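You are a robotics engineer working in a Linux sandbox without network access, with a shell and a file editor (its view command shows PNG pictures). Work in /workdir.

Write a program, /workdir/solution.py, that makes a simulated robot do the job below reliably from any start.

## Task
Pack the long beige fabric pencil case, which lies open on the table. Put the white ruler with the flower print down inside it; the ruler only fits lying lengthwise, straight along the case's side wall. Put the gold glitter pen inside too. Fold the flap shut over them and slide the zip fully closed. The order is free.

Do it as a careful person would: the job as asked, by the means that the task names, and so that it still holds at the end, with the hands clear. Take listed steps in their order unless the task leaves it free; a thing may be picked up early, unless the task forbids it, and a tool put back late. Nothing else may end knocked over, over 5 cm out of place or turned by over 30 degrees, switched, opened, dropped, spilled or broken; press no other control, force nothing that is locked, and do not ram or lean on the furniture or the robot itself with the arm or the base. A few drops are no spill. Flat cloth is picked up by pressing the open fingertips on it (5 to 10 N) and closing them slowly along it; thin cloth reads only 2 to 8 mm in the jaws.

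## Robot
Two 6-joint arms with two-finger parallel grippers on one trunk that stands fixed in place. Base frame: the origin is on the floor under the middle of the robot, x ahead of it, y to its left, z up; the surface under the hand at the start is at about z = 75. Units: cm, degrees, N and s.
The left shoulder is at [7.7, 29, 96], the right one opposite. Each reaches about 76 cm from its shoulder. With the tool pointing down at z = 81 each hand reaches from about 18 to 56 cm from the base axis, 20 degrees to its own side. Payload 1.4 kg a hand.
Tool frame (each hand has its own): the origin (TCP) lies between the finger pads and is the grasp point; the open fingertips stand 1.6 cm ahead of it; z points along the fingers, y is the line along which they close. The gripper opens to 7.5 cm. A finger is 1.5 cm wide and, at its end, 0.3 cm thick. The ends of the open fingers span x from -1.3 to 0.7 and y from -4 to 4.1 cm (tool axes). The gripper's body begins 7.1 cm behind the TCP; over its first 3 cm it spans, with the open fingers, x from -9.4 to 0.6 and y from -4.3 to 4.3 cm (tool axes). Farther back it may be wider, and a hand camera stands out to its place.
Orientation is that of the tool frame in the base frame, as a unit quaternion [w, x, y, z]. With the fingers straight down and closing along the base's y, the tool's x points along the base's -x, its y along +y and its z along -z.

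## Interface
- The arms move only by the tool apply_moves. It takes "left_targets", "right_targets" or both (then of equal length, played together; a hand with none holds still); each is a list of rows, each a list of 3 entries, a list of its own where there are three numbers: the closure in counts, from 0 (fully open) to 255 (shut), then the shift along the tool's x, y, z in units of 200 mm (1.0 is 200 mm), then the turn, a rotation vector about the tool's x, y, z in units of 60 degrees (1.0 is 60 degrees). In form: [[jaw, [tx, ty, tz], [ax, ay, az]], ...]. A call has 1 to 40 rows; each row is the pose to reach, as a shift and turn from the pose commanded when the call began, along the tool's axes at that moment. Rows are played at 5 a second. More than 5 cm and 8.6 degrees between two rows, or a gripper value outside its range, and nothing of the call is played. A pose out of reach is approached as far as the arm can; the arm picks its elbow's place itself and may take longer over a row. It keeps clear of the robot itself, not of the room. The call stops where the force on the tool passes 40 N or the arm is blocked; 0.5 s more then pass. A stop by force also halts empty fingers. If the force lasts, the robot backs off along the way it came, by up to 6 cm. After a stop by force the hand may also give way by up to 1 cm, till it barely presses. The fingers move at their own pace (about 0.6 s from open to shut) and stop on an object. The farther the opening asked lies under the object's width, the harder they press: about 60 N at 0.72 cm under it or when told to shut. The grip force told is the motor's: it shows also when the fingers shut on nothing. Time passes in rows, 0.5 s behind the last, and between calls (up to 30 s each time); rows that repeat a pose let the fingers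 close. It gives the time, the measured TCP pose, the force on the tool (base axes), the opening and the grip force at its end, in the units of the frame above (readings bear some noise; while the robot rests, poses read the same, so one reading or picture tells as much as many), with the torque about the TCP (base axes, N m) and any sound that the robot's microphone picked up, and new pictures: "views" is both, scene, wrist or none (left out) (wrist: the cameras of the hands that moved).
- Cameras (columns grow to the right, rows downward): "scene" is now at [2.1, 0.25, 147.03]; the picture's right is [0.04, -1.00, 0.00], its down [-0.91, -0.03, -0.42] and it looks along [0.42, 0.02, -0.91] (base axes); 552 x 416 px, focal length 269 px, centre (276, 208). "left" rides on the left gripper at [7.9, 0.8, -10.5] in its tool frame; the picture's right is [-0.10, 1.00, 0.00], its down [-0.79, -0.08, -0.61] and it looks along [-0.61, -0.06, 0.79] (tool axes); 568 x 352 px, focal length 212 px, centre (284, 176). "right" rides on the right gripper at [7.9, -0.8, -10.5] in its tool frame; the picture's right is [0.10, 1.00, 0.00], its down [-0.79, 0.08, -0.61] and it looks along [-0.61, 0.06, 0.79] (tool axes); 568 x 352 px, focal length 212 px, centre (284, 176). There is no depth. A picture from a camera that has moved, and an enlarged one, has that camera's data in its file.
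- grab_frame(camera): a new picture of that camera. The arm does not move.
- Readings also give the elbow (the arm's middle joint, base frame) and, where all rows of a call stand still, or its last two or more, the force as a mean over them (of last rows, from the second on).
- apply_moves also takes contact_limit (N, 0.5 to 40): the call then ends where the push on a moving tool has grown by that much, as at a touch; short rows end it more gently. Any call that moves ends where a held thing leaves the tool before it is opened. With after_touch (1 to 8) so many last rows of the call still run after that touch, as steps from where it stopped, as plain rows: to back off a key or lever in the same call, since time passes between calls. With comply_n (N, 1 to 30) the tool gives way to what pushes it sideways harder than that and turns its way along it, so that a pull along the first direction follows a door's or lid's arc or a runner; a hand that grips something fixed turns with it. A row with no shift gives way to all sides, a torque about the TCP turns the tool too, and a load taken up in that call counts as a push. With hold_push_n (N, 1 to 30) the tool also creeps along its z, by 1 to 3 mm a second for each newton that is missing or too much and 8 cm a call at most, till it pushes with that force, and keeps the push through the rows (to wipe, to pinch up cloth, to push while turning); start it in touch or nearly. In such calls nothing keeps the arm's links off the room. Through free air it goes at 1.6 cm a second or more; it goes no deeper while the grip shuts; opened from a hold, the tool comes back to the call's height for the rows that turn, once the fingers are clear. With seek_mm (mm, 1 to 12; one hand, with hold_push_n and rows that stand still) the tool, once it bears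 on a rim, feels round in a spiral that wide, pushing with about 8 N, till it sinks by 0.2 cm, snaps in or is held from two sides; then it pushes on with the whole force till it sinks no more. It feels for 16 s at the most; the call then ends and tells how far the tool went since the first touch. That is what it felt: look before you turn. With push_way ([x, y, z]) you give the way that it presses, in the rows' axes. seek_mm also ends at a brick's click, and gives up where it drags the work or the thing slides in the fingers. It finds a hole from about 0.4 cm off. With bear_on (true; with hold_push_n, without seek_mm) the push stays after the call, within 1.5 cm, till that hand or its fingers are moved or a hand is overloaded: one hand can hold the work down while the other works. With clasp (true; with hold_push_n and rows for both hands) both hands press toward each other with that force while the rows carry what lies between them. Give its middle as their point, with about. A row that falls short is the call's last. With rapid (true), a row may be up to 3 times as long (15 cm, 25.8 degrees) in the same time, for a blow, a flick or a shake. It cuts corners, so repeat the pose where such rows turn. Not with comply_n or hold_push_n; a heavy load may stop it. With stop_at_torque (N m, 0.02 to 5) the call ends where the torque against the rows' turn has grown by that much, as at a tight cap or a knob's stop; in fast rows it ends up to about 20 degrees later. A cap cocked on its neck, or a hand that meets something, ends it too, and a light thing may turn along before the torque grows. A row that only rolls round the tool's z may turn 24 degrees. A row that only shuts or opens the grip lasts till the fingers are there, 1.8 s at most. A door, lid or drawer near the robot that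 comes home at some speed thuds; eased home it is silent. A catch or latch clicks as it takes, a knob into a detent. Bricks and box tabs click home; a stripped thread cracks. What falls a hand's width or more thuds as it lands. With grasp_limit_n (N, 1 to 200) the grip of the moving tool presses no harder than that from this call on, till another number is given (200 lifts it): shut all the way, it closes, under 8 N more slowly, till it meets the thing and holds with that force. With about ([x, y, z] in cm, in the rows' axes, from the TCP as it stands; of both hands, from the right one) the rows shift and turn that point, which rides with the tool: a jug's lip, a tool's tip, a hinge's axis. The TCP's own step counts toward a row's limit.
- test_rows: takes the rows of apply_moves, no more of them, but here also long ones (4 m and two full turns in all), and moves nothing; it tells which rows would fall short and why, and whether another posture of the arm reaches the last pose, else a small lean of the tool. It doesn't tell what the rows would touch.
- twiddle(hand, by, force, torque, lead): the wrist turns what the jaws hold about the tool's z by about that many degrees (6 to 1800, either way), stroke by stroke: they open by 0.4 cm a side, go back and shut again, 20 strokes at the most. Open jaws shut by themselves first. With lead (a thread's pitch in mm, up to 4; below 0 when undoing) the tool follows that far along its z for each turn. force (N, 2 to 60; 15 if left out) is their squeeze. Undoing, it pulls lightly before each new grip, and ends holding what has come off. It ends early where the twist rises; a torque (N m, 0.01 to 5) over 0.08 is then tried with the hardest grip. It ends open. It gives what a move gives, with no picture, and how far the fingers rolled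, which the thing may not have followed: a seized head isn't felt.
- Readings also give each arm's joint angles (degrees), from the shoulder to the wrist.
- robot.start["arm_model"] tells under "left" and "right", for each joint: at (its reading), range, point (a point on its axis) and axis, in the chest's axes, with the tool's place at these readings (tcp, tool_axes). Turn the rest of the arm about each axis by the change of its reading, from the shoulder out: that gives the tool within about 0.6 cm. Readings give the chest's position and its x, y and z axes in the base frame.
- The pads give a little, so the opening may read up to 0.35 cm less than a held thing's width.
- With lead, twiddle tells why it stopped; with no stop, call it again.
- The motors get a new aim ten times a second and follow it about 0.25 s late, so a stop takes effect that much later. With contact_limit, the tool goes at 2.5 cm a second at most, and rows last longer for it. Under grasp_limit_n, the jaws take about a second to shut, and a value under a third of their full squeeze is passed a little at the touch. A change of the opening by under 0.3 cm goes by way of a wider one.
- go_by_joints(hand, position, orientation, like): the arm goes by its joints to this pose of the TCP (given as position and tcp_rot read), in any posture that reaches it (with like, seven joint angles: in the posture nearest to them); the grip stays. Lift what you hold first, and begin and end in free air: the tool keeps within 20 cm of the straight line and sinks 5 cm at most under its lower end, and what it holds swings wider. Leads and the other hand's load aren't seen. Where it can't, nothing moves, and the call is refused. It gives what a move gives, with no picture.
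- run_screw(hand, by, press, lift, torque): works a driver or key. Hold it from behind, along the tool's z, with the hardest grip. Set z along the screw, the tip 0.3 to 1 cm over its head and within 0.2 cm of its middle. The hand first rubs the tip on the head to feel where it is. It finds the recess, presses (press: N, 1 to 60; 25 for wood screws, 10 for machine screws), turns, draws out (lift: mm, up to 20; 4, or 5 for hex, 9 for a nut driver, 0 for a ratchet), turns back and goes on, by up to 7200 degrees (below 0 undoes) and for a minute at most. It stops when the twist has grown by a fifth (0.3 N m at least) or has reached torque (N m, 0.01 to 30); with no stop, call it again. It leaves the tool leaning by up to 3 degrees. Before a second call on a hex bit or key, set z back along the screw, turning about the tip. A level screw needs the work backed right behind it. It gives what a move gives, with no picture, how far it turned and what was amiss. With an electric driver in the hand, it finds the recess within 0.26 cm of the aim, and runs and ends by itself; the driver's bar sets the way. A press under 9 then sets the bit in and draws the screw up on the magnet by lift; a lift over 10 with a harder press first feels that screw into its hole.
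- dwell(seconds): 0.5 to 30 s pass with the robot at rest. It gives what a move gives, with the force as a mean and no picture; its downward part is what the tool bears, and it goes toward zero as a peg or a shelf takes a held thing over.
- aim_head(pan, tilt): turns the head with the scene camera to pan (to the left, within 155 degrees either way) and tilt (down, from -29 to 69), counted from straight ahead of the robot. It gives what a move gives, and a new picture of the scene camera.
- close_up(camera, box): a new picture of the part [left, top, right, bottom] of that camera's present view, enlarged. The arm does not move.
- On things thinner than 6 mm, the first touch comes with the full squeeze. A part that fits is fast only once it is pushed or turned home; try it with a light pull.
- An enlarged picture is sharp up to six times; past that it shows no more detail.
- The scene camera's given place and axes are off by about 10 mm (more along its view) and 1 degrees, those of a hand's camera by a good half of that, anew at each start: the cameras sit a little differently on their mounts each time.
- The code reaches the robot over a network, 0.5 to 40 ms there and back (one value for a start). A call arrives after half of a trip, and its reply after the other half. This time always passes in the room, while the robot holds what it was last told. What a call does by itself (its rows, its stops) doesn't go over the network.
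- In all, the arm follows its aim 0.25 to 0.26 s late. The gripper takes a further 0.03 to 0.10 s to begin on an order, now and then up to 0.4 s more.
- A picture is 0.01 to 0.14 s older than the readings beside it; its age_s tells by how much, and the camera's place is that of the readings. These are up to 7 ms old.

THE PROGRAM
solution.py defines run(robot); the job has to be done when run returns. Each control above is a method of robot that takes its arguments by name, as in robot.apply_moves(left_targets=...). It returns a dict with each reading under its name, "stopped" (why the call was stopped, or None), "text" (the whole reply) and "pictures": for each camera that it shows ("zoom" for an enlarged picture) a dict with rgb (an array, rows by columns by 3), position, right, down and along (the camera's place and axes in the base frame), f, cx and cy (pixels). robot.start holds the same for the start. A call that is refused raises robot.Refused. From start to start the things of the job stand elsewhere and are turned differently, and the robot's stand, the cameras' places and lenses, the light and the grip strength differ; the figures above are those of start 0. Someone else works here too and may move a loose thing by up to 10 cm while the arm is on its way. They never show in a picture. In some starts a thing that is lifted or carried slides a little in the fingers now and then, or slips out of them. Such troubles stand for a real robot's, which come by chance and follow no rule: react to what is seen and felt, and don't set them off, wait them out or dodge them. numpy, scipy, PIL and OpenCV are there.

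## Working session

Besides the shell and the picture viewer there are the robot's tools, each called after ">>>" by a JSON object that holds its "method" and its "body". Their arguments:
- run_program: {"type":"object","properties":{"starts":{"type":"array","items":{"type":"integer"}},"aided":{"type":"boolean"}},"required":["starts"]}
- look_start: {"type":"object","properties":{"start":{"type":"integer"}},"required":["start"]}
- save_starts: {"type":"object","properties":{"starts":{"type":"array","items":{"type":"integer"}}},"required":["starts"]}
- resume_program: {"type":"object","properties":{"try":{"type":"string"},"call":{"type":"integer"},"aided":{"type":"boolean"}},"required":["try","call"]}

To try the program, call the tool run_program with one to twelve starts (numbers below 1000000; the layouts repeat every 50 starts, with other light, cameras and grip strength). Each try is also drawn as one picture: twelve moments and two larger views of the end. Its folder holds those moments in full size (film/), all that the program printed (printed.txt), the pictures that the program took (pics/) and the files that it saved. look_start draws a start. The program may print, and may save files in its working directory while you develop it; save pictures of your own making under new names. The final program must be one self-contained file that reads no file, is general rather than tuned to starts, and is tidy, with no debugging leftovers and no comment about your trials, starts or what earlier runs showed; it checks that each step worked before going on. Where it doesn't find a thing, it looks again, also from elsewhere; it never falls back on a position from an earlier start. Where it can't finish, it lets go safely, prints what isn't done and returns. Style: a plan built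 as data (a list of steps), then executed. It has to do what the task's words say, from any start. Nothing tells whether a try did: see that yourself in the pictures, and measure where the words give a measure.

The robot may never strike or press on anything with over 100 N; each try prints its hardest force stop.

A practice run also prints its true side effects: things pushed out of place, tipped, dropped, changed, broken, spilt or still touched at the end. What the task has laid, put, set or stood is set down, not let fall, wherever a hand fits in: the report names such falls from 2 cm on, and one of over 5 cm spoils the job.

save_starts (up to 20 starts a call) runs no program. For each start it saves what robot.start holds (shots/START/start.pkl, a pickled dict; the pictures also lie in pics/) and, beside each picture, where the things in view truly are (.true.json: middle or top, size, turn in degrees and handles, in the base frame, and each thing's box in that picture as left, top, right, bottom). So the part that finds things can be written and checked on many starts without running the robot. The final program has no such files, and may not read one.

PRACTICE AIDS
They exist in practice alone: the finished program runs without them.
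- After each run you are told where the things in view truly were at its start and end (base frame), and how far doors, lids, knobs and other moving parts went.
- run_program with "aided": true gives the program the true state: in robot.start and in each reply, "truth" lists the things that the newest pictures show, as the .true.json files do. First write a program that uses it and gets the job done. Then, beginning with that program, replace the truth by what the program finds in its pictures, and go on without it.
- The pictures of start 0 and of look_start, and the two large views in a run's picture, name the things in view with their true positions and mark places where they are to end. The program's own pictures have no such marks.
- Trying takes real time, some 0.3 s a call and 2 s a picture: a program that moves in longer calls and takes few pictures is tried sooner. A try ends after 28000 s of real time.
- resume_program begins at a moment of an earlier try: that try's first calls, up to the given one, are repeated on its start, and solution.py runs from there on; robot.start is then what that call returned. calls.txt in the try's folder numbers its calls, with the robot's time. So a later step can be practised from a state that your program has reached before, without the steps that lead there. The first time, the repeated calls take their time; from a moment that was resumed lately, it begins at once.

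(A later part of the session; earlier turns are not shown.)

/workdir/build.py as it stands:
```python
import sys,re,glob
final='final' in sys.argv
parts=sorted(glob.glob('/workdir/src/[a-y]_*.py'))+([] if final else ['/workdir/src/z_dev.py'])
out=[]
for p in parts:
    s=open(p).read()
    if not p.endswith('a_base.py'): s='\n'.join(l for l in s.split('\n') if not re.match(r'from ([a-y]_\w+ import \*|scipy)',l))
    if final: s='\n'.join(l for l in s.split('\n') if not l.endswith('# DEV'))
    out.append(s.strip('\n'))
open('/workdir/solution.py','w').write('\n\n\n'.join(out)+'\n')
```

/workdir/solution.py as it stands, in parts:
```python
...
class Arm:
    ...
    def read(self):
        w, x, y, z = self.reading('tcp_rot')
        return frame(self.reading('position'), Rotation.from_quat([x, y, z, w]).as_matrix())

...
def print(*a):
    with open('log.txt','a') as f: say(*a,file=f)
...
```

>>> {"method": "run_program", "body": {"starts": [537,529,586,502,720,770], "aided": true}}

```text
start 537: the program ran to its end; ended at 362 s after 247 calls; force stops 0; side effects: none; picture: runs/045_start537/film.png
truly, at the start (base frame, cm): floral ruler middle [58.1, 26.3, 75.1], turned 25.0 degrees; pencil case top [40.5, 0.5, 75.3], turned -142.0 degrees; glitter pen middle [45.2, -22.2, 75.6], turned -5.0 degrees; pencil case flap middle [38.5, 3.0, 78.9], turned to 110.0 degrees (shut 0.0, open 110.0); key ring middle [31.5, -6.0, 76.9], turned to -0.2 degrees (shut -5.0, open 110.0); pencil case middle [40.5, 0.5, 77.0], turned -142.0 degrees; zebra bookmark middle [68.3, -17.2, 76.5], turned -90.0 degrees
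truly, at the end (base frame, cm): pencil case top [40.1, 0.4, 75.3], turned -142.0 degrees; pencil case flap middle [39.4, 1.4, 78.7], turned to -0.0 degrees (shut 0.0, open 110.0); pencil case zip middle [33.5, -4.8, 79.5], slid to -0.0 (shut 0.0, open 16.0)
truly, parts that move: pencil case flap turns from 0 (shut) to 110 (open) degrees: 110 at the start, -0 to 110 on the way, -0 at the end; key ring turns from -5 (shut) to 110 (open) degrees: -0.2 at the start, -3.6 to -0.2 on the way, -3.6 at the end; pencil case zip slides from 0 (shut) to 160 (open) mm: 160 at the start, -0 to 160 on the way, -0 at the end; pen button slides from 0 (shut) to 4 (open) mm: -0 at the start, -0 to -0 on the way, -0 at the end; stapler arm turns from 0 (shut) to 9 (open) degrees: -0 at the start, -0 to -0 on the way, -0 at the end; letter scale tare button slides from 0 (shut) to 2 (open) mm: -0 at the start, -0 to -0 on the way, -0 at the end

start 529: the program ran to its end; ended at 414 s after 281 calls; force stops 0; side effects: none; picture: runs/045_start529/film.png
truly, at the start (base frame, cm): floral ruler middle [44.0, 31.3, 75.1], turned -55.0 degrees; pencil case top [41.9, 11.4, 75.3], turned 85.0 degrees; glitter pen middle [51.5, -7.4, 75.6], turned 172.0 degrees; pencil case flap middle [45.1, 11.1, 78.9], turned to 110.0 degrees (shut 0.0, open 110.0); pencil case zip middle [41.2, 3.9, 79.5], slid to 16.0 (shut 0.0, open 16.0); key ring middle [43.3, 22.4, 76.9], turned to -0.2 degrees (shut -5.0, open 110.0); pencil case middle [41.9, 11.4, 77.0], turned 85.0 degrees
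truly, at the end (base frame, cm): pencil case top [41.7, 11.7, 75.3], turned 84.0 degrees; pencil case flap middle [42.9, 11.5, 78.7], turned to 0.3 degrees (shut 0.0, open 110.0); pencil case zip middle [42.6, 20.0, 79.5], slid to 0.0 (shut 0.0, open 16.0); key ring middle [43.3, 22.5, 76.8], turned to -3.7 degrees (shut -5.0, open 110.0)
truly, parts that move: pencil case flap turns from 0 (shut) to 110 (open) degrees: 110 at the start, -0 to 110 on the way, 0.3 at the end; pencil case zip slides from 0 (shut) to 160 (open) mm: 160 at the start, -0 to 160 on the way, 0 at the end; key ring turns from -5 (shut) to 110 (open) degrees: -0.2 at the start, -3.7 to -0.2 on the way, -3.7 at the end; pen button slides from 0 (shut) to 4 (open) mm: -0 at the start, -0 to -0 on the way, -0 at the end; letter scale tare button slides from 0 (shut) to 2 (open) mm: -0 at the start, -0 to -0 on the way, -0 at the end; stapler arm turns from 0 (shut) to 9 (open) degrees: -0 at the start, -0 to -0 on the way, -0 at the end
[105] pack_ruler: the left arm stopped short: stopped in row 7 (left hand): the held thing left the tool; the commande

start 586: the program ran to its end; ended at 399 s after 283 calls; force stops 0; side effects: none; picture: runs/045_start586/film.png
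truly, at the start (base frame, cm): floral ruler middle [41.9, 24.0, 75.1], turned -31.0 degrees; glitter pen middle [44.9, -9.1, 75.6], turned 109.0 degrees; pencil case flap middle [51.9, 7.1, 78.9], turned to 110.0 degrees (shut 0.0, open 110.0); key ring middle [40.6, 4.9, 76.9], turned to -0.2 degrees (shut -5.0, open 110.0); pencil case middle [51.7, 3.9, 77.0], turned 177.0 degrees; rubber stamp middle [65.0, 44.0, 78.9], turned -90.0 degrees
truly, at the end (base frame, cm): pencil case top [51.6, 4.3, 75.3], turned 179.0 degrees; pencil case flap middle [51.6, 5.5, 78.7], turned to -0.0 degrees (shut 0.0, open 110.0); pencil case zip middle [43.2, 4.4, 79.5], slid to 0.0 (shut 0.0, open 16.0)
truly, parts that move: pencil case flap turns from 0 (shut) to 110 (open) degrees: 110 at the start, -0 to 110 on the way, -0 at the end; key ring turns from -5 (shut) to 110 (open) degrees: -0.2 at the start, -4 to -0.2 on the way, -4 at the end; pencil case zip slides from 0 (shut) to 160 (open) mm: 160 at the start, -0 to 160 on the way, 0 at the end; pen button slides from 0 (shut) to 4 (open) mm: -0 at the start, -0 to -0 on the way, -0 at the end; letter scale tare button slides from 0 (shut) to 2 (open) mm: -0 at the start, -0 to -0 on the way, -0 at the end; stapler arm turns from 0 (shut) to 9 (open) degrees: -0 at the start, -0 to -0 on the way, -0 at the end
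[154] pack_pen: the pen is not where it was

start 502: the program ran to its end; ended at 368 s after 242 calls; force stops 0; side effects: none; picture: runs/045_start502/film.png
truly, at the start (base frame, cm): floral ruler middle [38.1, 26.3, 75.1], turned -178.0 degrees; pencil case top [42.9, 8.8, 75.3], turned 60.0 degrees; glitter pen middle [32.8, -13.0, 75.6], turned 117.0 degrees; pencil case flap middle [45.7, 7.2, 78.9], turned to 110.0 degrees (shut 0.0, open 110.0); pencil case zip middle [39.1, 2.2, 79.5], slid to 16.0 (shut 0.0, open 16.0); pencil case middle [42.9, 8.8, 77.0], turned 60.0 degrees; key ring middle [48.7, 18.2, 76.9], turned to -0.2 degrees (shut -5.0, open 110.0); rubber stamp middle [60.0, 44.0, 78.9], turned -90.0 degrees; zebra bookmark middle [63.3, -17.2, 76.5], turned -90.0 degrees; bird bookmark middle [65.2, -11.6, 76.5], turned -90.0 degrees
truly, at the end (base frame, cm): floral ruler middle [42.3, 9.5, 75.4], turned 150.0 degrees; pencil case top [42.6, 9.1, 75.3], turned 60.0 degrees; pencil case flap middle [43.6, 8.4, 78.7], turned to -0.0 degrees (shut 0.0, open 110.0); pencil case zip middle [46.7, 16.4, 79.5], slid to 0.04 (shut 0.0, open 16.0)
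truly, parts that move: pencil case flap turns from 0 (shut) to 110 (open) degrees: 110 at the start, -0 to 110 on the way, -0 at the end; pencil case zip slides from 0 (shut) to 160 (open) mm: 160 at the start, -0 to 160 on the way, 0.4 at the end; key ring turns from -5 (shut) to 110 (open) degrees: -0.2 at the start, -3.8 to -0.2 on the way, -3.8 at the end; stapler arm turns from 0 (shut) to 9 (open) degrees: -0 at the start, -0 to -0 on the way, -0 at the end; pen button slides from 0 (shut) to 4 (open) mm: -0 at the start, -0 to -0 on the way, -0 at the end; letter scale tare button slides from 0 (shut) to 2 (open) mm: -0 at the start, -0 to -0 on the way, -0 at the end

start 720: the program ran to its end; ended at 397 s after 280 calls; force stops 0; side effects: none; picture: runs/045_start720/film.png
truly, at the start (base frame, cm): floral ruler middle [48.3, 28.2, 75.1], turned 105.0 degrees; pencil case top [47.6, 15.6, 75.3], turned 125.0 degrees; glitter pen middle [42.3, -17.8, 75.6], turned -12.0 degrees; pencil case flap middle [50.2, 17.4, 78.9], turned to 110.0 degrees (shut 0.0, open 110.0); key ring middle [41.5, 24.8, 76.9], turned to -0.2 degrees (shut -5.0, open 110.0); pencil case middle [47.6, 15.6, 77.0], turned 125.0 degrees; zebra bookmark middle [63.3, -12.2, 76.5], turned -90.0 degrees; bird bookmark middle [65.2, -6.6, 76.5], turned -90.0 degrees; rubber stamp middle [60.0, 49.0, 78.9], turned -90.0 degrees
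truly, at the end (base frame, cm): floral ruler middle [46.8, 15.9, 75.4], turned -145.0 degrees; pencil case top [47.4, 15.9, 75.3], turned 125.0 degrees; pencil case flap middle [48.4, 16.6, 78.7], turned to -0.0 degrees (shut 0.0, open 110.0); pencil case zip middle [42.5, 22.8, 79.5], slid to 0.0 (shut 0.0, open 16.0); key ring middle [41.2, 25.4, 77.1], turned to 6.6 degrees (shut -5.0, open 110.0); rubber stamp middle [60.0, 49.0, 78.9], turned -90.0 degrees
truly, parts that move: pencil case flap turns from 0 (shut) to 110 (open) degrees: 110 at the start, -0 to 110 on the way, -0 at the end; key ring turns from -5 (shut) to 110 (open) degrees: -0.2 at the start, -0.2 to 10.9 on the way, 6.6 at the end; pencil case zip slides from 0 (shut) to 160 (open) mm: 160 at the start, -0 to 160 on the way, 0 at the end; pen button slides from 0 (shut) to 4 (open) mm: -0 at the start, -0 to -0 on the way, -0 at the end; letter scale tare button slides from 0 (shut) to 2 (open) mm: -0 at the start, -0 to -0 on the way, -0 at the end; stapler arm turns from 0 (shut) to 9 (open) degrees: -0 at the start, -0 to -0 on the way, -0 at the end

start 770: the program ran to its end; ended at 423 s after 297 calls; force stops 0; side effects: none; picture: runs/045_start770/film.png
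truly, at the start (base frame, cm): floral ruler middle [48.3, 28.2, 75.1], turned 105.0 degrees; pencil case top [47.6, 15.6, 75.3], turned 125.0 degrees; glitter pen middle [42.3, -17.8, 75.6], turned -12.0 degrees; pencil case flap middle [50.2, 17.4, 78.9], turned to 110.0 degrees (shut 0.0, open 110.0); key ring middle [41.5, 24.8, 76.9], turned to -0.2 degrees (shut -5.0, open 110.0); pencil case middle [47.6, 15.6, 77.0], turned 125.0 degrees; rubber stamp middle [60.0, 49.0, 78.9], turned -90.0 degrees; bird bookmark middle [65.2, -6.6, 76.5], turned -90.0 degrees
truly, at the end (base frame, cm): pencil case top [47.4, 16.0, 75.3], turned 126.0 degrees; pencil case flap middle [48.3, 16.7, 78.7], turned to -0.0 degrees (shut 0.0, open 110.0); pencil case zip middle [42.4, 22.8, 79.5], slid to 0.0 (shut 0.0, open 16.0); key ring middle [41.1, 25.3, 76.9], turned to 1.7 degrees (shut -5.0, open 110.0); rubber stamp middle [60.0, 49.0, 78.9], turned -90.0 degrees; stapler arm middle [60.5, 63.8, 79.1], turned to -0.0 degrees (shut 0.0, open 9.0)
truly, parts that move: pencil case flap turns from 0 (shut) to 110 (open) degrees: 110 at the start, -0 to 110 on the way, -0 at the end; key ring turns from -5 (shut) to 110 (open) degrees: -0.2 at the start, -0.2 to 5.8 on the way, 1.7 at the end; pencil case zip slides from 0 (shut) to 160 (open) mm: 160 at the start, -0 to 160 on the way, 0 at the end; pen button slides from 0 (shut) to 4 (open) mm: -0 at the start, -0 to -0 on the way, -0 at the end; stapler arm turns from 0 (shut) to 9 (open) degrees: -0 at the start, -0 to -0 on the way, -0 at the end; letter scale tare button slides from 0 (shut) to 2 (open) mm: -0 at the start, -0 to -0 on the way, -0 at the end
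[189] pack_pen: the pen slipped out
```

```bash
cd /workdir && cp -r src src_045 && python build.py final && cp solution.py final_046.py && awk 'length>120' solution.py; grep -nE "DEV|dev_|note\(|say\(|truth|ROOM|open\(|pickle" solution.py; python -m py_compile solution.py && wc -l solution.py; python - <<'E'
import ast,builtins
src=open('solution.py').read(); t=ast.parse(src)
names={n.id for n in ast.walk(t) if isinstance(n,ast.Name) and isinstance(n.ctx,ast.Load)}|{n.attr for n in ast.walk(t) if isinstance(n,ast.Attribute)}
defs=[n.name for n in ast.walk(t) if isinstance(n,(ast.FunctionDef,ast.ClassDef))]+[n.id for n in ast.walk(t) if isinstance(n,ast.Name) and isinstance(n.ctx,ast.Store)]
print('unused',sorted({d for d in defs if d not in names}))
E
ls runs | sed 's/.*start//' | sort -n | uniq | awk '$1>=500' | tr '\n' ' '
```

```text
1341 solution.py
unused ['_', '__init__', 'run']
502 503 508 515 520 527 529 530 536 537 541 547 549 570 586 591 620 670 720 770 
```

>>> {"method": "run_program", "body": {"starts": [1011,1023,1034,1046,1059,1065,1070,1082,1090,1104,1116,1138]}}

```text
start 1011: the program ran to its end; ended at 348 s after 185 calls; force stops 0; side effects: none; picture: runs/046_start1011/film.png
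truly, at the start (base frame, cm): floral ruler middle [46.4, 5.0, 75.1], turned -56.0 degrees; pencil case top [50.7, -12.4, 75.3], turned 174.0 degrees; glitter pen middle [39.3, -27.2, 75.6], turned -152.0 degrees; pencil case flap middle [51.0, -9.2, 78.9], turned to 110.0 degrees (shut 0.0, open 110.0); key ring middle [39.7, -10.9, 76.9], turned to -0.2 degrees (shut -5.0, open 110.0); pencil case middle [50.7, -12.4, 77.0], turned 174.0 degrees; rubber stamp middle [65.0, 39.0, 78.9], turned -90.0 degrees; zebra bookmark middle [68.3, -22.2, 76.5], turned -90.0 degrees; stapler arm middle [65.5, 53.8, 79.1], turned to -0.0 degrees (shut 0.0, open 9.0); bird bookmark middle [70.2, -16.6, 76.5], turned -90.0 degrees; wrapped craft mat middle [68.1, -33.9, 75.1], turned -91.0 degrees; stapler middle [65.5, 54.0, 76.6], turned -84.0 degrees
truly, at the end (base frame, cm): pencil case top [50.2, -12.0, 75.3], turned 178.0 degrees; pencil case flap middle [50.2, -10.8, 78.7], turned to -0.0 degrees (shut 0.0, open 110.0); pencil case zip middle [41.7, -11.8, 79.5], slid to 0.0 (shut 0.0, open 16.0)
truly, parts that move: pencil case flap turns from 0 (shut) to 110 (open) degrees: 110 at the start, -0 to 110 on the way, -0 at the end; key ring turns from -5 (shut) to 110 (open) degrees: -0.2 at the start, -4.1 to -0.2 on the way, -4.1 at the end; stapler arm turns from 0 (shut) to 9 (open) degrees: -0 at the start, -0 to -0 on the way, -0 at the end; pencil case zip slides from 0 (shut) to 160 (open) mm: 160 at the start, -0 to 160 on the way, 0 at the end; pen button slides from 0 (shut) to 4 (open) mm: -0 at the start, -0 to -0 on the way, -0 at the end
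The ruler and the pen are in the case, and its zip is closed.

start 1023: the program ran to its end; ended at 421 s after 240 calls; force stops 0; side effects: none; picture: runs/046_start1023/film.png
truly, at the start (base frame, cm): floral ruler middle [39.8, 26.4, 75.1], turned -94.0 degrees; pencil case top [46.5, 2.5, 75.3], turned -166.0 degrees; glitter pen middle [52.7, -18.0, 75.6], turned -105.0 degrees; pencil case flap middle [45.7, 5.6, 78.9], turned to 110.0 degrees (shut 0.0, open 110.0); key ring middle [35.7, 0.1, 76.9], turned to -0.2 degrees (shut -5.0, open 110.0); pencil case middle [46.5, 2.5, 77.0], turned -166.0 degrees; rubber stamp middle [60.0, 44.0, 78.9], turned -90.0 degrees; zebra bookmark middle [63.3, -17.2, 76.5], turned -90.0 degrees; tape dispenser middle [71.0, 11.5, 78.6], turned -4.0 degrees; bird bookmark middle [65.2, -11.6, 76.5], turned -90.0 degrees
truly, at the end (base frame, cm): pencil case top [46.2, 3.0, 75.3], turned -167.0 degrees; pencil case flap middle [46.0, 4.2, 78.7], turned to -0.0 degrees (shut 0.0, open 110.0); pencil case zip middle [38.0, 1.1, 79.5], slid to 0.0 (shut 0.0, open 16.0)
truly, parts that move: pencil case flap turns from 0 (shut) to 110 (open) degrees: 110 at the start, -0 to 110 on the way, -0 at the end; key ring turns from -5 (shut) to 110 (open) degrees: -0.2 at the start, -4.7 to -0.2 on the way, -4.7 at the end; stapler arm turns from 0 (shut) to 9 (open) degrees: -0 at the start, -0 to -0 on the way, -0 at the end; pencil case zip slides from 0 (shut) to 160 (open) mm: 160 at the start, -0 to 160 on the way, 0 at the end; pen button slides from 0 (shut) to 4 (open) mm: -0 at the start, -0 to -0 on the way, -0 at the end; letter scale tare button slides from 0 (shut) to 2 (open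) mm: -0 at the start, -0 to -0 on the way, -0 at the end
Trying to close the zip: the fingers missed the slider
The ruler and the pen are in the case, and its zip is closed.

start 1034: the program ran to its end; ended at 434 s after 232 calls; force stops 0; side effects: none; picture: runs/046_start1034/film.png
truly, at the start (base frame, cm): floral ruler middle [35.4, 25.2, 75.1], turned 105.0 degrees; pencil case top [34.4, 4.5, 75.3], turned -151.0 degrees; glitter pen middle [40.7, -17.4, 75.6], turned -147.0 degrees; pencil case flap middle [32.9, 7.3, 78.9], turned to 110.0 degrees (shut 0.0, open 110.0); pencil case zip middle [41.0, 8.1, 79.5], slid to 16.0 (shut 0.0, open 16.0); key ring middle [24.5, -0.6, 76.9], turned to -0.2 degrees (shut -5.0, open 110.0); pencil case middle [34.4, 4.5, 77.0], turned -151.0 degrees; zebra bookmark middle [58.3, -17.2, 76.5], turned -90.0 degrees; bird bookmark middle [60.2, -11.6, 76.5], turned -90.0 degrees; tape dispenser middle [66.0, 11.5, 78.6], turned -4.0 degrees; rubber stamp middle [55.0, 44.0, 78.9], turned -90.0 degrees; wrapped notebook middle [62.4, -15.1, 75.8], turned -90.0 degrees; wrapped craft mat middle [58.1, -28.9, 75.1], turned -91.0 degrees
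truly, at the end (base frame, cm): pencil case top [33.8, 4.2, 75.3], turned -151.0 degrees; pencil case flap middle [33.2, 5.2, 78.7], turned to -0.0 degrees (shut 0.0, open 110.0); pencil case zip middle [26.4, 0.0, 79.5], slid to 0.0 (shut 0.0, open 16.0); rubber stamp middle [55.0, 44.0, 78.9], turned -90.0 degrees; stapler arm middle [55.5, 58.8, 79.1], turned to -0.0 degrees (shut 0.0, open 9.0); stapler middle [55.5, 59.0, 76.6], turned -84.0 degrees; clear sticky note pack middle [56.7, -58.0, 75.2], turned -90.0 degrees; bear sticky note pack middle [57.6, -38.0, 75.2], turned -90.0 degrees; cat index tab pack middle [59.6, -45.7, 75.2], turned -89.0 degrees
truly, parts that move: pencil case flap turns from 0 (shut) to 110 (open) degrees: 110 at the start, -0 to 110 on the way, -0 at the end; pencil case zip slides from 0 (shut) to 160 (open) mm: 160 at the start, -0 to 160 on the way, 0 at the end; key ring turns from -5 (shut) to 110 (open) degrees: -0.2 at the start, -5 to -0.2 on the way, -5 at the end; stapler arm turns from 0 (shut) to 9 (open) degrees: -0 at the start, -0 to -0 on the way, -0 at the end; pen button slides from 0 (shut) to 4 (open) mm: -0 at the start, -0 to -0 on the way, -0 at the end; letter scale tare button slides from 0 (shut) to 2 (open) mm: -0 at the start, -0 to -0 on the way, -0 at the end
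Trying to close the zip: the left arm stopped short: out of reach
The ruler and the pen are in the case, and its zip is closed.

start 1046: the program ran to its end; ended at 838 s after 629 calls; force stops 0; side effects: none; picture: runs/046_start1046/film.png
truly, at the start (base frame, cm): floral ruler middle [37.1, 18.6, 75.1], turned 124.0 degrees; pencil case top [43.7, 7.4, 75.3], turned -175.0 degrees; glitter pen middle [33.5, -10.8, 75.6], turned 99.0 degrees; pencil case flap middle [43.4, 10.6, 78.9], turned to 110.0 degrees (shut 0.0, open 110.0); key ring middle [32.6, 6.7, 76.9], turned to -0.2 degrees (shut -5.0, open 110.0); pencil case middle [43.7, 7.4, 77.0], turned -175.0 degrees; zebra bookmark middle [63.3, -17.1, 76.5], turned -90.0 degrees
truly, at the end (base frame, cm): floral ruler middle [45.5, 0.7, 77.4], turned 43.0 degrees; pencil case top [43.6, 7.4, 75.3], turned -175.0 degrees; glitter pen middle [33.5, -10.8, 75.6], turned 99.0 degrees; pencil case flap middle [43.3, 10.6, 78.9], turned to 110.0 degrees (shut 0.0, open 110.0); pencil case zip middle [51.1, 8.1, 79.5], slid to 16.0 (shut 0.0, open 16.0); pen button middle [34.6, -18.1, 75.5], slid to -0.0 (shut 0.0, open 0.4); rubber stamp middle [60.0, 44.0, 78.9], turned -90.0 degrees; stapler arm middle [60.5, 58.9, 79.1], turned to -0.0 degrees (shut 0.0, open 9.0)
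truly, parts that move: pencil case flap turns from 0 (shut) to 110 (open) degrees: 110 at the start, 110 to 110 on the way, 110 at the end; key ring turns from -5 (shut) to 110 (open) degrees: -0.2 at the start, -0.4 to -0.2 on the way, -0.4 at the end; stapler arm turns from 0 (shut) to 9 (open) degrees: -0 at the start, -0 to -0 on the way, -0 at the end; pencil case zip slides from 0 (shut) to 160 (open) mm: 160 at the start, 160 to 160 on the way, 160 at the end; pen button slides from 0 (shut) to 4 (open) mm: -0 at the start, -0 to -0 on the way, -0 at the end; letter scale tare button slides from 0 (shut) to 2 (open) mm: -0 at the start, -0 to -0 on the way, -0 at the end
Trying to put the ruler into the case: the ruler does not go in
Trying to put the ruler into the case: the right arm stopped short: stopped in row 6 (right hand): the held thing left the tool; the commanded pose is now the measured one
Trying to put the ruler into the case: the ruler is not where it was
Trying to put the ruler into the case: the ruler is not where it was
Trying to put the ruler into the case: the ruler is not where it was
Trying to put the ruler into the case: the ruler is not where it was
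Trying to put the ruler into the case: the ruler is not where it was
Trying to put the ruler into the case: the ruler is not where it was
Trying to put the ruler into the case: the ruler is not where it was
Trying to put the ruler into the case: the ruler is not where it was
Trying to put the ruler into the case: the ruler is not where it was
Trying to put the ruler into the case: the ruler is not where it was
Trying to put the ruler into the case: the ruler is not where it was
Trying to put the ruler into the case: the ruler is not where it was
Trying to put the ruler into the case: the ruler is not where it was
Trying to put the ruler into the case: the ruler is not where it was
Trying to put the ruler into the case: the ruler is not where it was
Trying to put the ruler into the case: the ruler is not where it was
Trying to put the ruler into the case: the ruler is not where it was
Trying to put the ruler into the case: the ruler is not where it was
Trying to put the ruler into the case: the ruler is not where it was
Trying to put the ruler into the case: the ruler is not where it was
Trying to put the ruler into the case: the ruler is not where it was
Trying to put the ruler into the case: the ruler is not where it was
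Trying to put the ruler into the case: the ruler is not where it was
Not done: put the ruler into the case; put the pen into the case; fold the flap shut; close the zip; leave the case in its place

start 1059: the program ran to its end; ended at 382 s after 210 calls; force stops 0; side effects: none; picture: runs/046_start1059/film.png
truly, at the start (base frame, cm): floral ruler middle [43.4, -2.9, 75.1], turned -7.0 degrees; pencil case top [50.1, 3.3, 75.3], turned 83.0 degrees; glitter pen middle [37.2, -30.9, 75.6], turned 96.0 degrees; pencil case flap middle [53.3, 2.9, 78.9], turned to 110.0 degrees (shut 0.0, open 110.0); pencil case middle [50.1, 3.3, 77.0], turned 83.0 degrees; key ring middle [51.8, 14.3, 76.9], turned to -0.2 degrees (shut -5.0, open 110.0); zebra bookmark middle [63.3, -22.2, 76.5], turned -90.0 degrees; bird bookmark middle [65.2, -16.6, 76.5], turned -90.0 degrees; tape dispenser middle [71.0, 6.5, 78.6], turned -4.0 degrees
truly, at the end (base frame, cm): floral ruler middle [49.4, 4.4, 75.4], turned -6.0 degrees; pencil case top [49.9, 4.1, 75.3], turned 84.0 degrees; pencil case flap middle [51.1, 3.9, 78.7], turned to -0.0 degrees (shut 0.0, open 110.0); pencil case zip middle [50.8, 12.5, 79.5], slid to 0.0 (shut 0.0, open 16.0); stapler arm middle [60.5, 53.8, 79.1], turned to -0.0 degrees (shut 0.0, open 9.0)
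truly, parts that move: pencil case flap turns from 0 (shut) to 110 (open) degrees: 110 at the start, -0 to 110 on the way, -0 at the end; key ring turns from -5 (shut) to 110 (open) degrees: -0.2 at the start, -4.3 to -0.2 on the way, -4.3 at the end; stapler arm turns from 0 (shut) to 9 (open) degrees: -0 at the start, -0 to -0 on the way, -0 at the end; pencil case zip slides from 0 (shut) to 160 (open) mm: 160 at the start, -0 to 160 on the way, 0 at the end; pen button slides from 0 (shut) to 4 (open) mm: -0 at the start, -0 to -0 on the way, -0 at the end; letter scale tare button slides from 0 (shut) to 2 (open) mm: -0 at the start, -0 to -0 on the way, -0 at the end
Trying to put the pen into the case: the pen is not where it was
The ruler and the pen are in the case, and its zip is closed.

start 1065: the program ran to its end; ended at 386 s after 196 calls; force stops 0; side effects: none; picture: runs/046_start1065/film.png
truly, at the start (base frame, cm): floral ruler middle [41.2, 23.9, 75.1], turned 176.0 degrees; pencil case top [45.7, 3.6, 75.3], turned 91.0 degrees; glitter pen middle [44.5, -18.4, 75.6], turned 27.0 degrees; pencil case flap middle [48.9, 3.7, 78.9], turned to 110.0 degrees (shut 0.0, open 110.0); pencil case zip middle [45.8, -4.0, 79.5], slid to 16.0 (shut 0.0, open 16.0); key ring middle [45.8, 14.7, 76.9], turned to -0.2 degrees (shut -5.0, open 110.0); pen button middle [38.0, -21.8, 75.5], slid to -0.0 (shut 0.0, open 0.4); pencil case middle [45.7, 3.6, 77.0], turned 91.0 degrees; rubber stamp middle [55.0, 44.0, 78.9], turned -90.0 degrees; zebra bookmark middle [58.3, -17.2, 76.5], turned -90.0 degrees; bird bookmark middle [60.2, -11.6, 76.5], turned -90.0 degrees; tape dispenser middle [66.0, 11.5, 78.6], turned -4.0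 degrees; wrapped notebook middle [62.4, -15.1, 75.8], turned -90.0 degrees; wrapped craft mat middle [58.1, -28.9, 75.1], turned -91.0 degrees
truly, at the end (base frame, cm): floral ruler middle [45.2, 2.8, 75.4], turned -1.0 degrees; pencil case top [45.7, 3.0, 75.3], turned 89.0 degrees; pencil case flap middle [46.9, 3.0, 78.7], turned to -0.0 degrees (shut 0.0, open 110.0); pencil case zip middle [45.9, 11.4, 79.5], slid to 0.0 (shut 0.0, open 16.0); rubber stamp middle [55.0, 44.0, 78.9], turned -90.0 degrees; stapler arm middle [55.5, 58.8, 79.1], turned to -0.0 degrees (shut 0.0, open 9.0); stapler middle [55.5, 59.0, 76.6], turned -84.0 degrees; clear sticky note pack middle [56.7, -58.0, 75.2], turned -90.0 degrees; bear sticky note pack middle [57.6, -38.0, 75.2], turned -90.0 degrees; cat index tab pack middle [59.6, -45.7, 75.2], turned -89.0 degrees
truly, parts that move: pencil case flap turns from 0 (shut) to 110 (open) degrees: 110 at the start, -0 to 110 on the way, -0 at the end; pencil case zip slides from 0 (shut) to 160 (open) mm: 160 at the start, -0 to 160 on the way, 0 at the end; key ring turns from -5 (shut) to 110 (open) degrees: -0.2 at the start, -4.4 to -0.2 on the way, -4.4 at the end; pen button slides from 0 (shut) to 4 (open) mm: -0 at the start, -0 to -0 on the way, -0 at the end; stapler arm turns from 0 (shut) to 9 (open) degrees: -0 at the start, -0 to -0 on the way, -0 at the end; letter scale tare button slides from 0 (shut) to 2 (open) mm: -0 at the start, -0 to -0 on the way, -0 at the end
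The ruler and the pen are in the case, and its zip is closed.

start 1070: the program ran to its end; ended at 500 s after 294 calls; force stops 0; side effects: none; picture: runs/046_start1070/film.png
truly, at the start (base frame, cm): floral ruler middle [48.3, 28.2, 75.1], turned 105.0 degrees; pencil case top [47.6, 15.6, 75.3], turned 125.0 degrees; glitter pen middle [42.3, -17.8, 75.6], turned -12.0 degrees; pencil case flap middle [50.2, 17.4, 78.9], turned to 110.0 degrees (shut 0.0, open 110.0); key ring middle [41.5, 24.8, 76.9], turned to -0.2 degrees (shut -5.0, open 110.0); pencil case middle [47.6, 15.6, 77.0], turned 125.0 degrees; rubber stamp middle [60.0, 49.0, 78.9], turned -90.0 degrees; zebra bookmark middle [63.3, -12.2, 76.5], turned -90.0 degrees; bird bookmark middle [65.2, -6.6, 76.5], turned -90.0 degrees
truly, at the end (base frame, cm): pencil case top [47.3, 15.8, 75.3], turned 127.0 degrees; pencil case flap middle [48.2, 16.5, 78.7], turned to -0.0 degrees (shut 0.0, open 110.0); pencil case zip middle [42.1, 22.5, 79.5], slid to 0.0 (shut 0.0, open 16.0); key ring middle [40.8, 24.9, 77.0], turned to 3.7 degrees (shut -5.0, open 110.0); rubber stamp middle [60.0, 49.0, 78.9], turned -90.0 degrees
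truly, parts that move: pencil case flap turns from 0 (shut) to 110 (open) degrees: 110 at the start, -0 to 110 on the way, -0 at the end; key ring turns from -5 (shut) to 110 (open) degrees: -0.2 at the start, -0.2 to 8.2 on the way, 3.7 at the end; pencil case zip slides from 0 (shut) to 160 (open) mm: 160 at the start, -0 to 160 on the way, 0 at the end; pen button slides from 0 (shut) to 4 (open) mm: -0 at the start, -0 to -0 on the way, -0 at the end; letter scale tare button slides from 0 (shut) to 2 (open) mm: -0 at the start, -0 to -0 on the way, -0 at the end; stapler arm turns from 0 (shut) to 9 (open) degrees: -0 at the start, -0 to -0 on the way, -0 at the end
Trying to put the ruler into the case: the right arm stopped short: stopped in row 7 (right hand): the held thing left the tool; the commanded pose is now the measured one
Trying to put the pen into the case: the pen is not where it was
The ruler and the pen are in the case, and its zip is closed.

start 1082: the program ran to its end; ended at 399 s after 211 calls; force stops 0; side effects: none; picture: runs/046_start1082/film.png
truly, at the start (base frame, cm): floral ruler middle [42.5, 20.0, 75.1], turned -4.0 degrees; pencil case top [51.3, 2.4, 75.3], turned 81.0 degrees; glitter pen middle [32.7, -14.7, 75.6], turned -149.0 degrees; pencil case flap middle [54.4, 1.9, 78.9], turned to 110.0 degrees (shut 0.0, open 110.0); pencil case middle [51.3, 2.4, 77.0], turned 81.0 degrees; stapler arm middle [60.5, 53.8, 79.1], turned to -0.0 degrees (shut 0.0, open 9.0); rubber stamp middle [60.0, 39.0, 78.9], turned -90.0 degrees; stapler middle [60.5, 54.0, 76.6], turned -84.0 degrees; key ring middle [53.4, 13.3, 76.9], turned to -0.2 degrees (shut -5.0, open 110.0)
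truly, at the end (base frame, cm): pencil case top [51.2, 1.8, 75.3], turned 80.0 degrees; pencil case flap middle [52.4, 1.6, 78.7], turned to -0.0 degrees (shut 0.0, open 110.0); pencil case zip middle [52.6, 10.1, 79.5], slid to 0.0 (shut 0.0, open 16.0); stapler arm middle [60.5, 53.8, 79.1], turned to -0.0 degrees (shut 0.0, open 9.0); stapler middle [60.5, 54.0, 76.6], turned -84.0 degrees; rubber stamp middle [60.0, 39.0, 78.9], turned -90.0 degrees
truly, parts that move: pencil case flap turns from 0 (shut) to 110 (open) degrees: 110 at the start, -0 to 110 on the way, -0 at the end; stapler arm turns from 0 (shut) to 9 (open) degrees: -0 at the start, -0 to -0 on the way, -0 at the end; key ring turns from -5 (shut) to 110 (open) degrees: -0.2 at the start, -4.1 to -0.2 on the way, -4.1 at the end; pencil case zip slides from 0 (shut) to 160 (open) mm: 160 at the start, -0 to 160 on the way, 0 at the end; pen button slides from 0 (shut) to 4 (open) mm: -0 at the start, -0 to -0 on the way, -0 at the end; letter scale tare button slides from 0 (shut) to 2 (open) mm: -0 at the start, -0 to -0 on the way, -0 at the end
The ruler and the pen are in the case, and its zip is closed.

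start 1090: the program ran to its end; ended at 352 s after 185 calls; force stops 0; side effects: none; picture: runs/046_start1090/film.png
truly, at the start (base frame, cm): floral ruler middle [38.9, 12.5, 75.1], turned -169.0 degrees; pencil case top [45.0, -9.4, 75.3], turned 127.0 degrees; glitter pen middle [47.0, -32.9, 75.6], turned -144.0 degrees; pencil case flap middle [47.5, -7.5, 78.9], turned to 110.0 degrees (shut 0.0, open 110.0); pencil case middle [45.0, -9.4, 77.0], turned 127.0 degrees; rubber stamp middle [60.0, 39.0, 78.9], turned -90.0 degrees; key ring middle [38.6, -0.4, 76.9], turned to -0.2 degrees (shut -5.0, open 110.0); stapler arm middle [60.5, 53.8, 79.1], turned to -0.0 degrees (shut 0.0, open 9.0); stapler middle [60.5, 54.0, 76.6], turned -84.0 degrees; zebra bookmark middle [63.3, -22.2, 76.5], turned -90.0 degrees; wrapped craft mat middle [63.1, -33.9, 75.1], turned -91.0 degrees; bird bookmark middle [65.2, -16.6, 76.5], turned -90.0 degrees
truly, at the end (base frame, cm): pencil case top [45.6, -8.8, 75.3], turned 127.0 degrees; pencil case flap middle [46.6, -8.0, 78.7], turned to -0.0 degrees (shut 0.0, open 110.0); pencil case zip middle [40.6, -2.1, 79.5], slid to 0.0 (shut 0.0, open 16.0); stapler arm middle [60.5, 53.8, 79.1], turned to -0.0 degrees (shut 0.0, open 9.0)
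truly, parts that move: pencil case flap turns from 0 (shut) to 110 (open) degrees: 110 at the start, -0 to 110 on the way, -0 at the end; key ring turns from -5 (shut) to 110 (open) degrees: -0.2 at the start, -3.3 to -0.2 on the way, -3.3 at the end; stapler arm turns from 0 (shut) to 9 (open) degrees: -0 at the start, -0 to -0 on the way, -0 at the end; pencil case zip slides from 0 (shut) to 160 (open) mm: 160 at the start, -0 to 160 on the way, 0 at the end; pen button slides from 0 (shut) to 4 (open) mm: -0 at the start, -0 to -0 on the way, -0 at the end
The ruler and the pen are in the case, and its zip is closed.

start 1104: the program ran to its end; ended at 350 s after 185 calls; force stops 0; side effects: none; picture: runs/046_start1104/film.png
truly, at the start (base frame, cm): floral ruler middle [29.7, 19.5, 75.1], turned 79.0 degrees; pencil case top [41.5, -11.4, 75.3], turned 45.0 degrees; glitter pen middle [35.9, -28.4, 75.6], turned 124.0 degrees; pencil case flap middle [43.8, -13.6, 78.9], turned to 110.0 degrees (shut 0.0, open 110.0); pencil case zip middle [36.2, -16.8, 79.5], slid to 16.0 (shut 0.0, open 16.0); pencil case middle [41.5, -11.4, 77.0], turned 45.0 degrees; key ring middle [49.5, -3.7, 76.9], turned to -0.2 degrees (shut -5.0, open 110.0); zebra bookmark middle [58.3, -22.2, 76.5], turned -90.0 degrees; wrapped craft mat middle [58.1, -33.9, 75.1], turned -91.0 degrees; bird bookmark middle [60.2, -16.6, 76.5], turned -90.0 degrees; wrapped notebook middle [62.4, -20.1, 75.8], turned -90.0 degrees; bear sticky note pack middle [57.6, -43.0, 75.2], turned -90.0 degrees; pencil middle [64.2, -28.4, 75.4], turned -180.0 degrees; glue tape roller middle [64.8, -33.3, 75.7], turned -90.0 degrees; heart corner bookmark middle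 [68.1, -23.6, 76.6], turned -90.0 degrees; tape dispenser middle [66.0, 6.5, 78.6], turned -4.0 degrees
truly, at the end (base frame, cm): floral ruler middle [41.3, -10.4, 75.4], turned -45.0 degrees; pencil case top [41.3, -11.1, 75.3], turned 45.0 degrees; pencil case flap middle [42.2, -12.0, 78.7], turned to -0.0 degrees (shut 0.0, open 110.0); pencil case zip middle [47.2, -5.1, 79.5], slid to 0.0 (shut 0.0, open 16.0); stapler arm middle [55.5, 53.8, 79.1], turned to -0.0 degrees (shut 0.0, open 9.0); rubber stamp middle [55.0, 39.0, 78.9], turned -90.0 degrees; stapler middle [55.5, 54.0, 76.6], turned -84.0 degrees; rose badge blank middle [56.0, 67.5, 75.3], turned -90.0 degrees
truly, parts that move: pencil case flap turns from 0 (shut) to 110 (open) degrees: 110 at the start, -0 to 110 on the way, -0 at the end; pencil case zip slides from 0 (shut) to 160 (open) mm: 160 at the start, -0 to 160 on the way, 0 at the end; key ring turns from -5 (shut) to 110 (open) degrees: -0.2 at the start, -3.2 to -0.2 on the way, -3.2 at the end; stapler arm turns from 0 (shut) to 9 (open) degrees: -0 at the start, -0 to -0 on the way, -0 at the end; pen button slides from 0 (shut) to 4 (open) mm: -0 at the start, -0 to -0 on the way, -0 at the end; letter scale tare button slides from 0 (shut) to 2 (open) mm: -0 at the start, -0 to -0 on the way, -0 at the end
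The ruler and the pen are in the case, and its zip is closed.

start 1116: the program ran to its end; ended at 377 s after 198 calls; force stops 0; side effects: none; picture: runs/046_start1116/film.png
truly, at the start (base frame, cm): floral ruler middle [28.5, 24.1, 75.1], turned -58.0 degrees; pencil case top [36.2, 6.5, 75.3], turned -32.0 degrees; glitter pen middle [42.1, -9.3, 75.6], turned -173.0 degrees; pencil case flap middle [34.5, 3.8, 78.9], turned to 110.0 degrees (shut 0.0, open 110.0); pencil case zip middle [29.8, 10.5, 79.5], slid to 16.0 (shut 0.0, open 16.0); pencil case middle [36.2, 6.5, 77.0], turned -32.0 degrees; key ring middle [45.4, 0.3, 76.9], turned to -0.2 degrees (shut -5.0, open 110.0); rubber stamp middle [55.0, 44.0, 78.9], turned -90.0 degrees; zebra bookmark middle [58.3, -17.1, 76.5], turned -90.0 degrees; bird bookmark middle [60.2, -11.5, 76.5], turned -90.0 degrees; tape dispenser middle [66.0, 11.5, 78.6], turned -4.0 degrees; wrapped notebook middle [62.4, -15.1, 75.8], turned -90.0 degrees; wrapped craft mat middle [58.1, -28.9, 75.1], turned -91.0 degrees
truly, at the end (base frame, cm): floral ruler middle [36.5, 5.1, 75.4], turned -120.0 degrees; pencil case top [36.4, 5.7, 75.3], turned -30.0 degrees; pencil case flap middle [35.8, 4.7, 78.7], turned to 0.2 degrees (shut 0.0, open 110.0); pencil case zip middle [43.7, 1.5, 79.5], slid to 0.0 (shut 0.0, open 16.0); rubber stamp middle [55.0, 44.0, 78.9], turned -90.0 degrees; stapler arm middle [55.5, 58.9, 79.1], turned to -0.0 degrees (shut 0.0, open 9.0); clear sticky note pack middle [56.7, -58.0, 75.2], turned -90.0 degrees; stapler middle [55.5, 59.0, 76.6], turned -84.0 degrees; bear sticky note pack middle [57.6, -38.0, 75.2], turned -90.0 degrees; cat index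 tab pack middle [59.6, -45.7, 75.2], turned -89.0 degrees
truly, parts that move: pencil case flap turns from 0 (shut) to 110 (open) degrees: 110 at the start, -0 to 110 on the way, 0.2 at the end; pencil case zip slides from 0 (shut) to 160 (open) mm: 160 at the start, -0 to 160 on the way, 0 at the end; key ring turns from -5 (shut) to 110 (open) degrees: -0.2 at the start, -4 to -0.2 on the way, -4 at the end; stapler arm turns from 0 (shut) to 9 (open) degrees: -0 at the start, -0 to -0 on the way, -0 at the end; pen button slides from 0 (shut) to 4 (open) mm: -0 at the start, -0 to -0 on the way, -0 at the end; letter scale tare button slides from 0 (shut) to 2 (open) mm: -0 at the start, -0 to -0 on the way, -0 at the end
The ruler and the pen are in the case, and its zip is closed.

start 1138: the program ran to its end; ended at 386 s after 207 calls; force stops 0; side effects: none; picture: runs/046_start1138/film.png
truly, at the start (base frame, cm): floral ruler middle [31.6, 18.9, 75.1], turned 105.0 degrees; pencil case top [47.0, 11.9, 75.3], turned 89.0 degrees; glitter pen middle [33.8, -8.7, 75.6], turned 94.0 degrees; pencil case flap middle [50.2, 11.8, 78.9], turned to 110.0 degrees (shut 0.0, open 110.0); key ring middle [47.5, 23.0, 76.9], turned to -0.2 degrees (shut -5.0, open 110.0); pencil case middle [47.0, 11.9, 77.0], turned 89.0 degrees; rubber stamp middle [55.0, 49.0, 78.9], turned -90.0 degrees; zebra bookmark middle [58.3, -12.1, 76.5], turned -90.0 degrees; bird bookmark middle [60.2, -6.5, 76.5], turned -90.0 degrees; tape dispenser middle [66.0, 16.5, 78.6], turned -4.0 degrees; wrapped notebook middle [62.4, -10.1, 75.8], turned -90.0 degrees; wrapped craft mat middle [58.1, -23.9, 75.1], turned -91.0 degrees; stapler arm middle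 [55.5, 63.9, 79.1], turned to -0.0 degrees (shut 0.0, open 9.0)
truly, at the end (base frame, cm): floral ruler middle [46.0, 11.8, 75.4], turned -2.0 degrees; pencil case top [46.5, 11.7, 75.3], turned 88.0 degrees; pencil case flap middle [47.8, 11.7, 78.7], turned to -0.0 degrees (shut 0.0, open 110.0); pencil case zip middle [46.7, 20.1, 79.5], slid to 0.0 (shut 0.0, open 16.0); rubber stamp middle [55.0, 49.0, 78.9], turned -90.0 degrees; stapler arm middle [55.5, 63.9, 79.1], turned to -0.0 degrees (shut 0.0, open 9.0); stapler middle [55.5, 64.0, 76.6], turned -84.0 degrees; key ring middle [47.2, 22.7, 76.8], turned to -4.0 degrees (shut -5.0, open 110.0); clear sticky note pack middle [56.7, -53.0, 75.2], turned -90.0 degrees
truly, parts that move: pencil case flap turns from 0 (shut) to 110 (open) degrees: 110 at the start, -0 to 110 on the way, -0 at the end; key ring turns from -5 (shut) to 110 (open) degrees: -0.2 at the start, -4 to -0.2 on the way, -4 at the end; stapler arm turns from 0 (shut) to 9 (open) degrees: -0 at the start, -0 to -0 on the way, -0 at the end; pencil case zip slides from 0 (shut) to 160 (open) mm: 160 at the start, -0 to 160 on the way, 0 at the end; pen button slides from 0 (shut) to 4 (open) mm: -0 at the start, -0 to -0 on the way, -0 at the end; letter scale tare button slides from 0 (shut) to 2 (open) mm: -0 at the start, -0 to -0 on the way, -0 at the end
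The ruler and the pen are in the case, and its zip is closed.
```

View /workdir/runs/046_start1046/film.png

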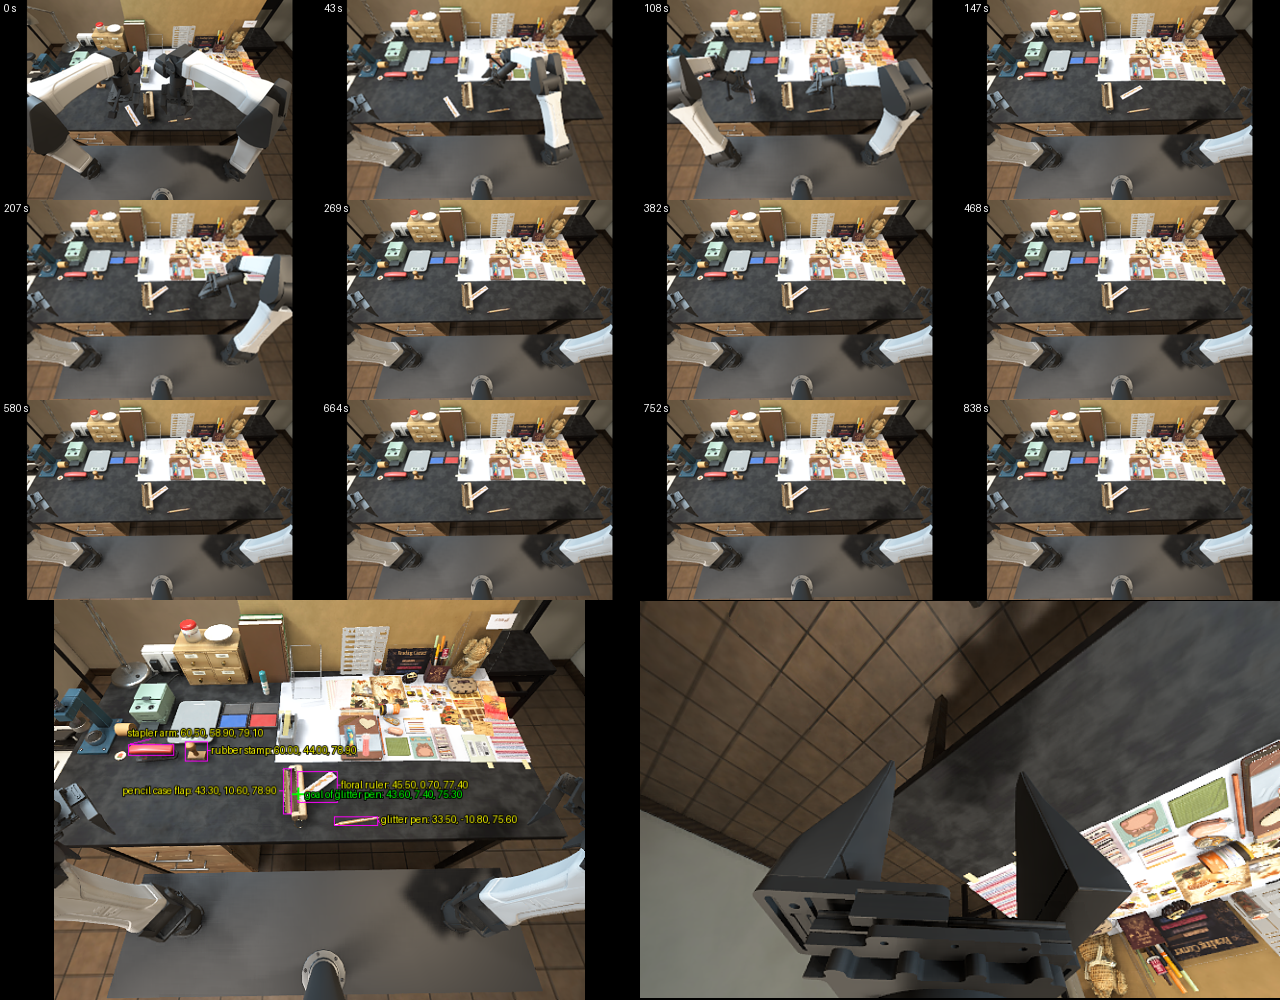

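```bash
cd /workdir && sed -n '30,110p' runs/046_start1046/calls.txt | tr '\n' ';'; ls runs/046_start1046/pics | grep png | head -50 | tr '\n' ' '; grep -l "does not go in" runs/*/printed.txt | tr '\n' ' '
```

```text
30 63.6 s apply_moves;31 89.8 s apply_moves;32 92.8 s apply_moves;33 92.8 s grab_frame;34 94.5 s apply_moves;35 95.3 s apply_moves;36 95.3 s grab_frame;37 97.0 s apply_moves;38 97.9 s apply_moves;39 98.7 s apply_moves;40 99.4 s apply_moves;41 100.7 s apply_moves;42 101.5 s apply_moves;43 103.8 s apply_moves;44 105.7 s apply_moves;45 107.9 s apply_moves;46 107.9 s grab_frame;47 110.2 s apply_moves;48 111.4 s apply_moves;49 112.5 s apply_moves;50 113.8 s apply_moves;51 115.0 s apply_moves;52 116.4 s apply_moves;53 118.1 s apply_moves;54 118.2 s grab_frame;55 120.2 s apply_moves;56 122.7 s apply_moves;57 122.8 s grab_frame;58 124.4 s apply_moves;59 125.2 s apply_moves;60 125.9 s apply_moves;61 126.6 s apply_moves;62 129.4 s apply_moves;63 130.4 s dwell;64 131.1 s apply_moves;65 132.9 s apply_moves;66 133.6 s apply_moves;67 136.3 s apply_moves;68 137.7 s apply_moves;69 138.4 s apply_moves;70 139.1 s apply_moves;71 140.5 s apply_moves;72 142.0 s apply_moves;73 146.4 s apply_moves;74 147.4 s aim_head;75 147.8 s close_up;76 148.5 s close_up;77 149.4 s close_up;78 149.8 s close_up;79 150.1 s close_up;80 154.9 s apply_moves;81 158.7 s apply_moves;82 158.7 s grab_frame;83 160.3 s apply_moves;84 160.4 s grab_frame;85 162.8 s apply_moves;86 163.7 s apply_moves;87 165.1 s apply_moves;88 165.8 s apply_moves;89 168.2 s apply_moves;90 170.1 s apply_moves;91 171.7 s apply_moves;92 172.7 s dwell;93 173.4 s apply_moves;94 175.4 s apply_moves;95 176.5 s apply_moves;96 178.0 s apply_moves;97 178.8 s apply_moves;98 182.5 s apply_moves;99 183.6 s aim_head;100 183.9 s close_up;101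 184.3 s close_up;102 184.8 s close_up;103 185.7 s close_up;104 186.0 s close_up;105 186.3 s close_up;106 187.1 s close_up;107 187.4 s close_up;108 187.8 s close_up;109 188.9 s close_up;110 189.3 s close_up;000_left.png 000_right.png 000_scene.png 004_scene.png 005_zoom.png 006_zoom.png 007_zoom.png 008_zoom.png 009_zoom.png 012_left.png 014_left.png 017_left.png 019_left.png 022_left.png 026_right.png 028_right.png 030_right.png 033_right.png 035_right.png 041_left.png 045_left.png 057_left.png 066_left.png 070_right.png 090_scene.png 091_zoom.png 092_zoom.png 093_zoom.png 094_zoom.png 095_zoom.png 099_right.png 101_right.png 118_scene.png 119_zoom.png 120_zoom.png 121_zoom.png 122_zoom.png 123_zoom.png 124_zoom.png 125_zoom.png 126_zoom.png 127_zoom.png 128_zoom.png 129_zoom.png 130_zoom.png 134_left.png 143_scene.png 144_zoom.png 145_zoom.png 146_zoom.png runs/035_start237/printed.txt runs/038_start315/printed.txt runs/041_start420/printed.txt runs/043_start536/printed.txt runs/046_start1046/printed.txt 
```

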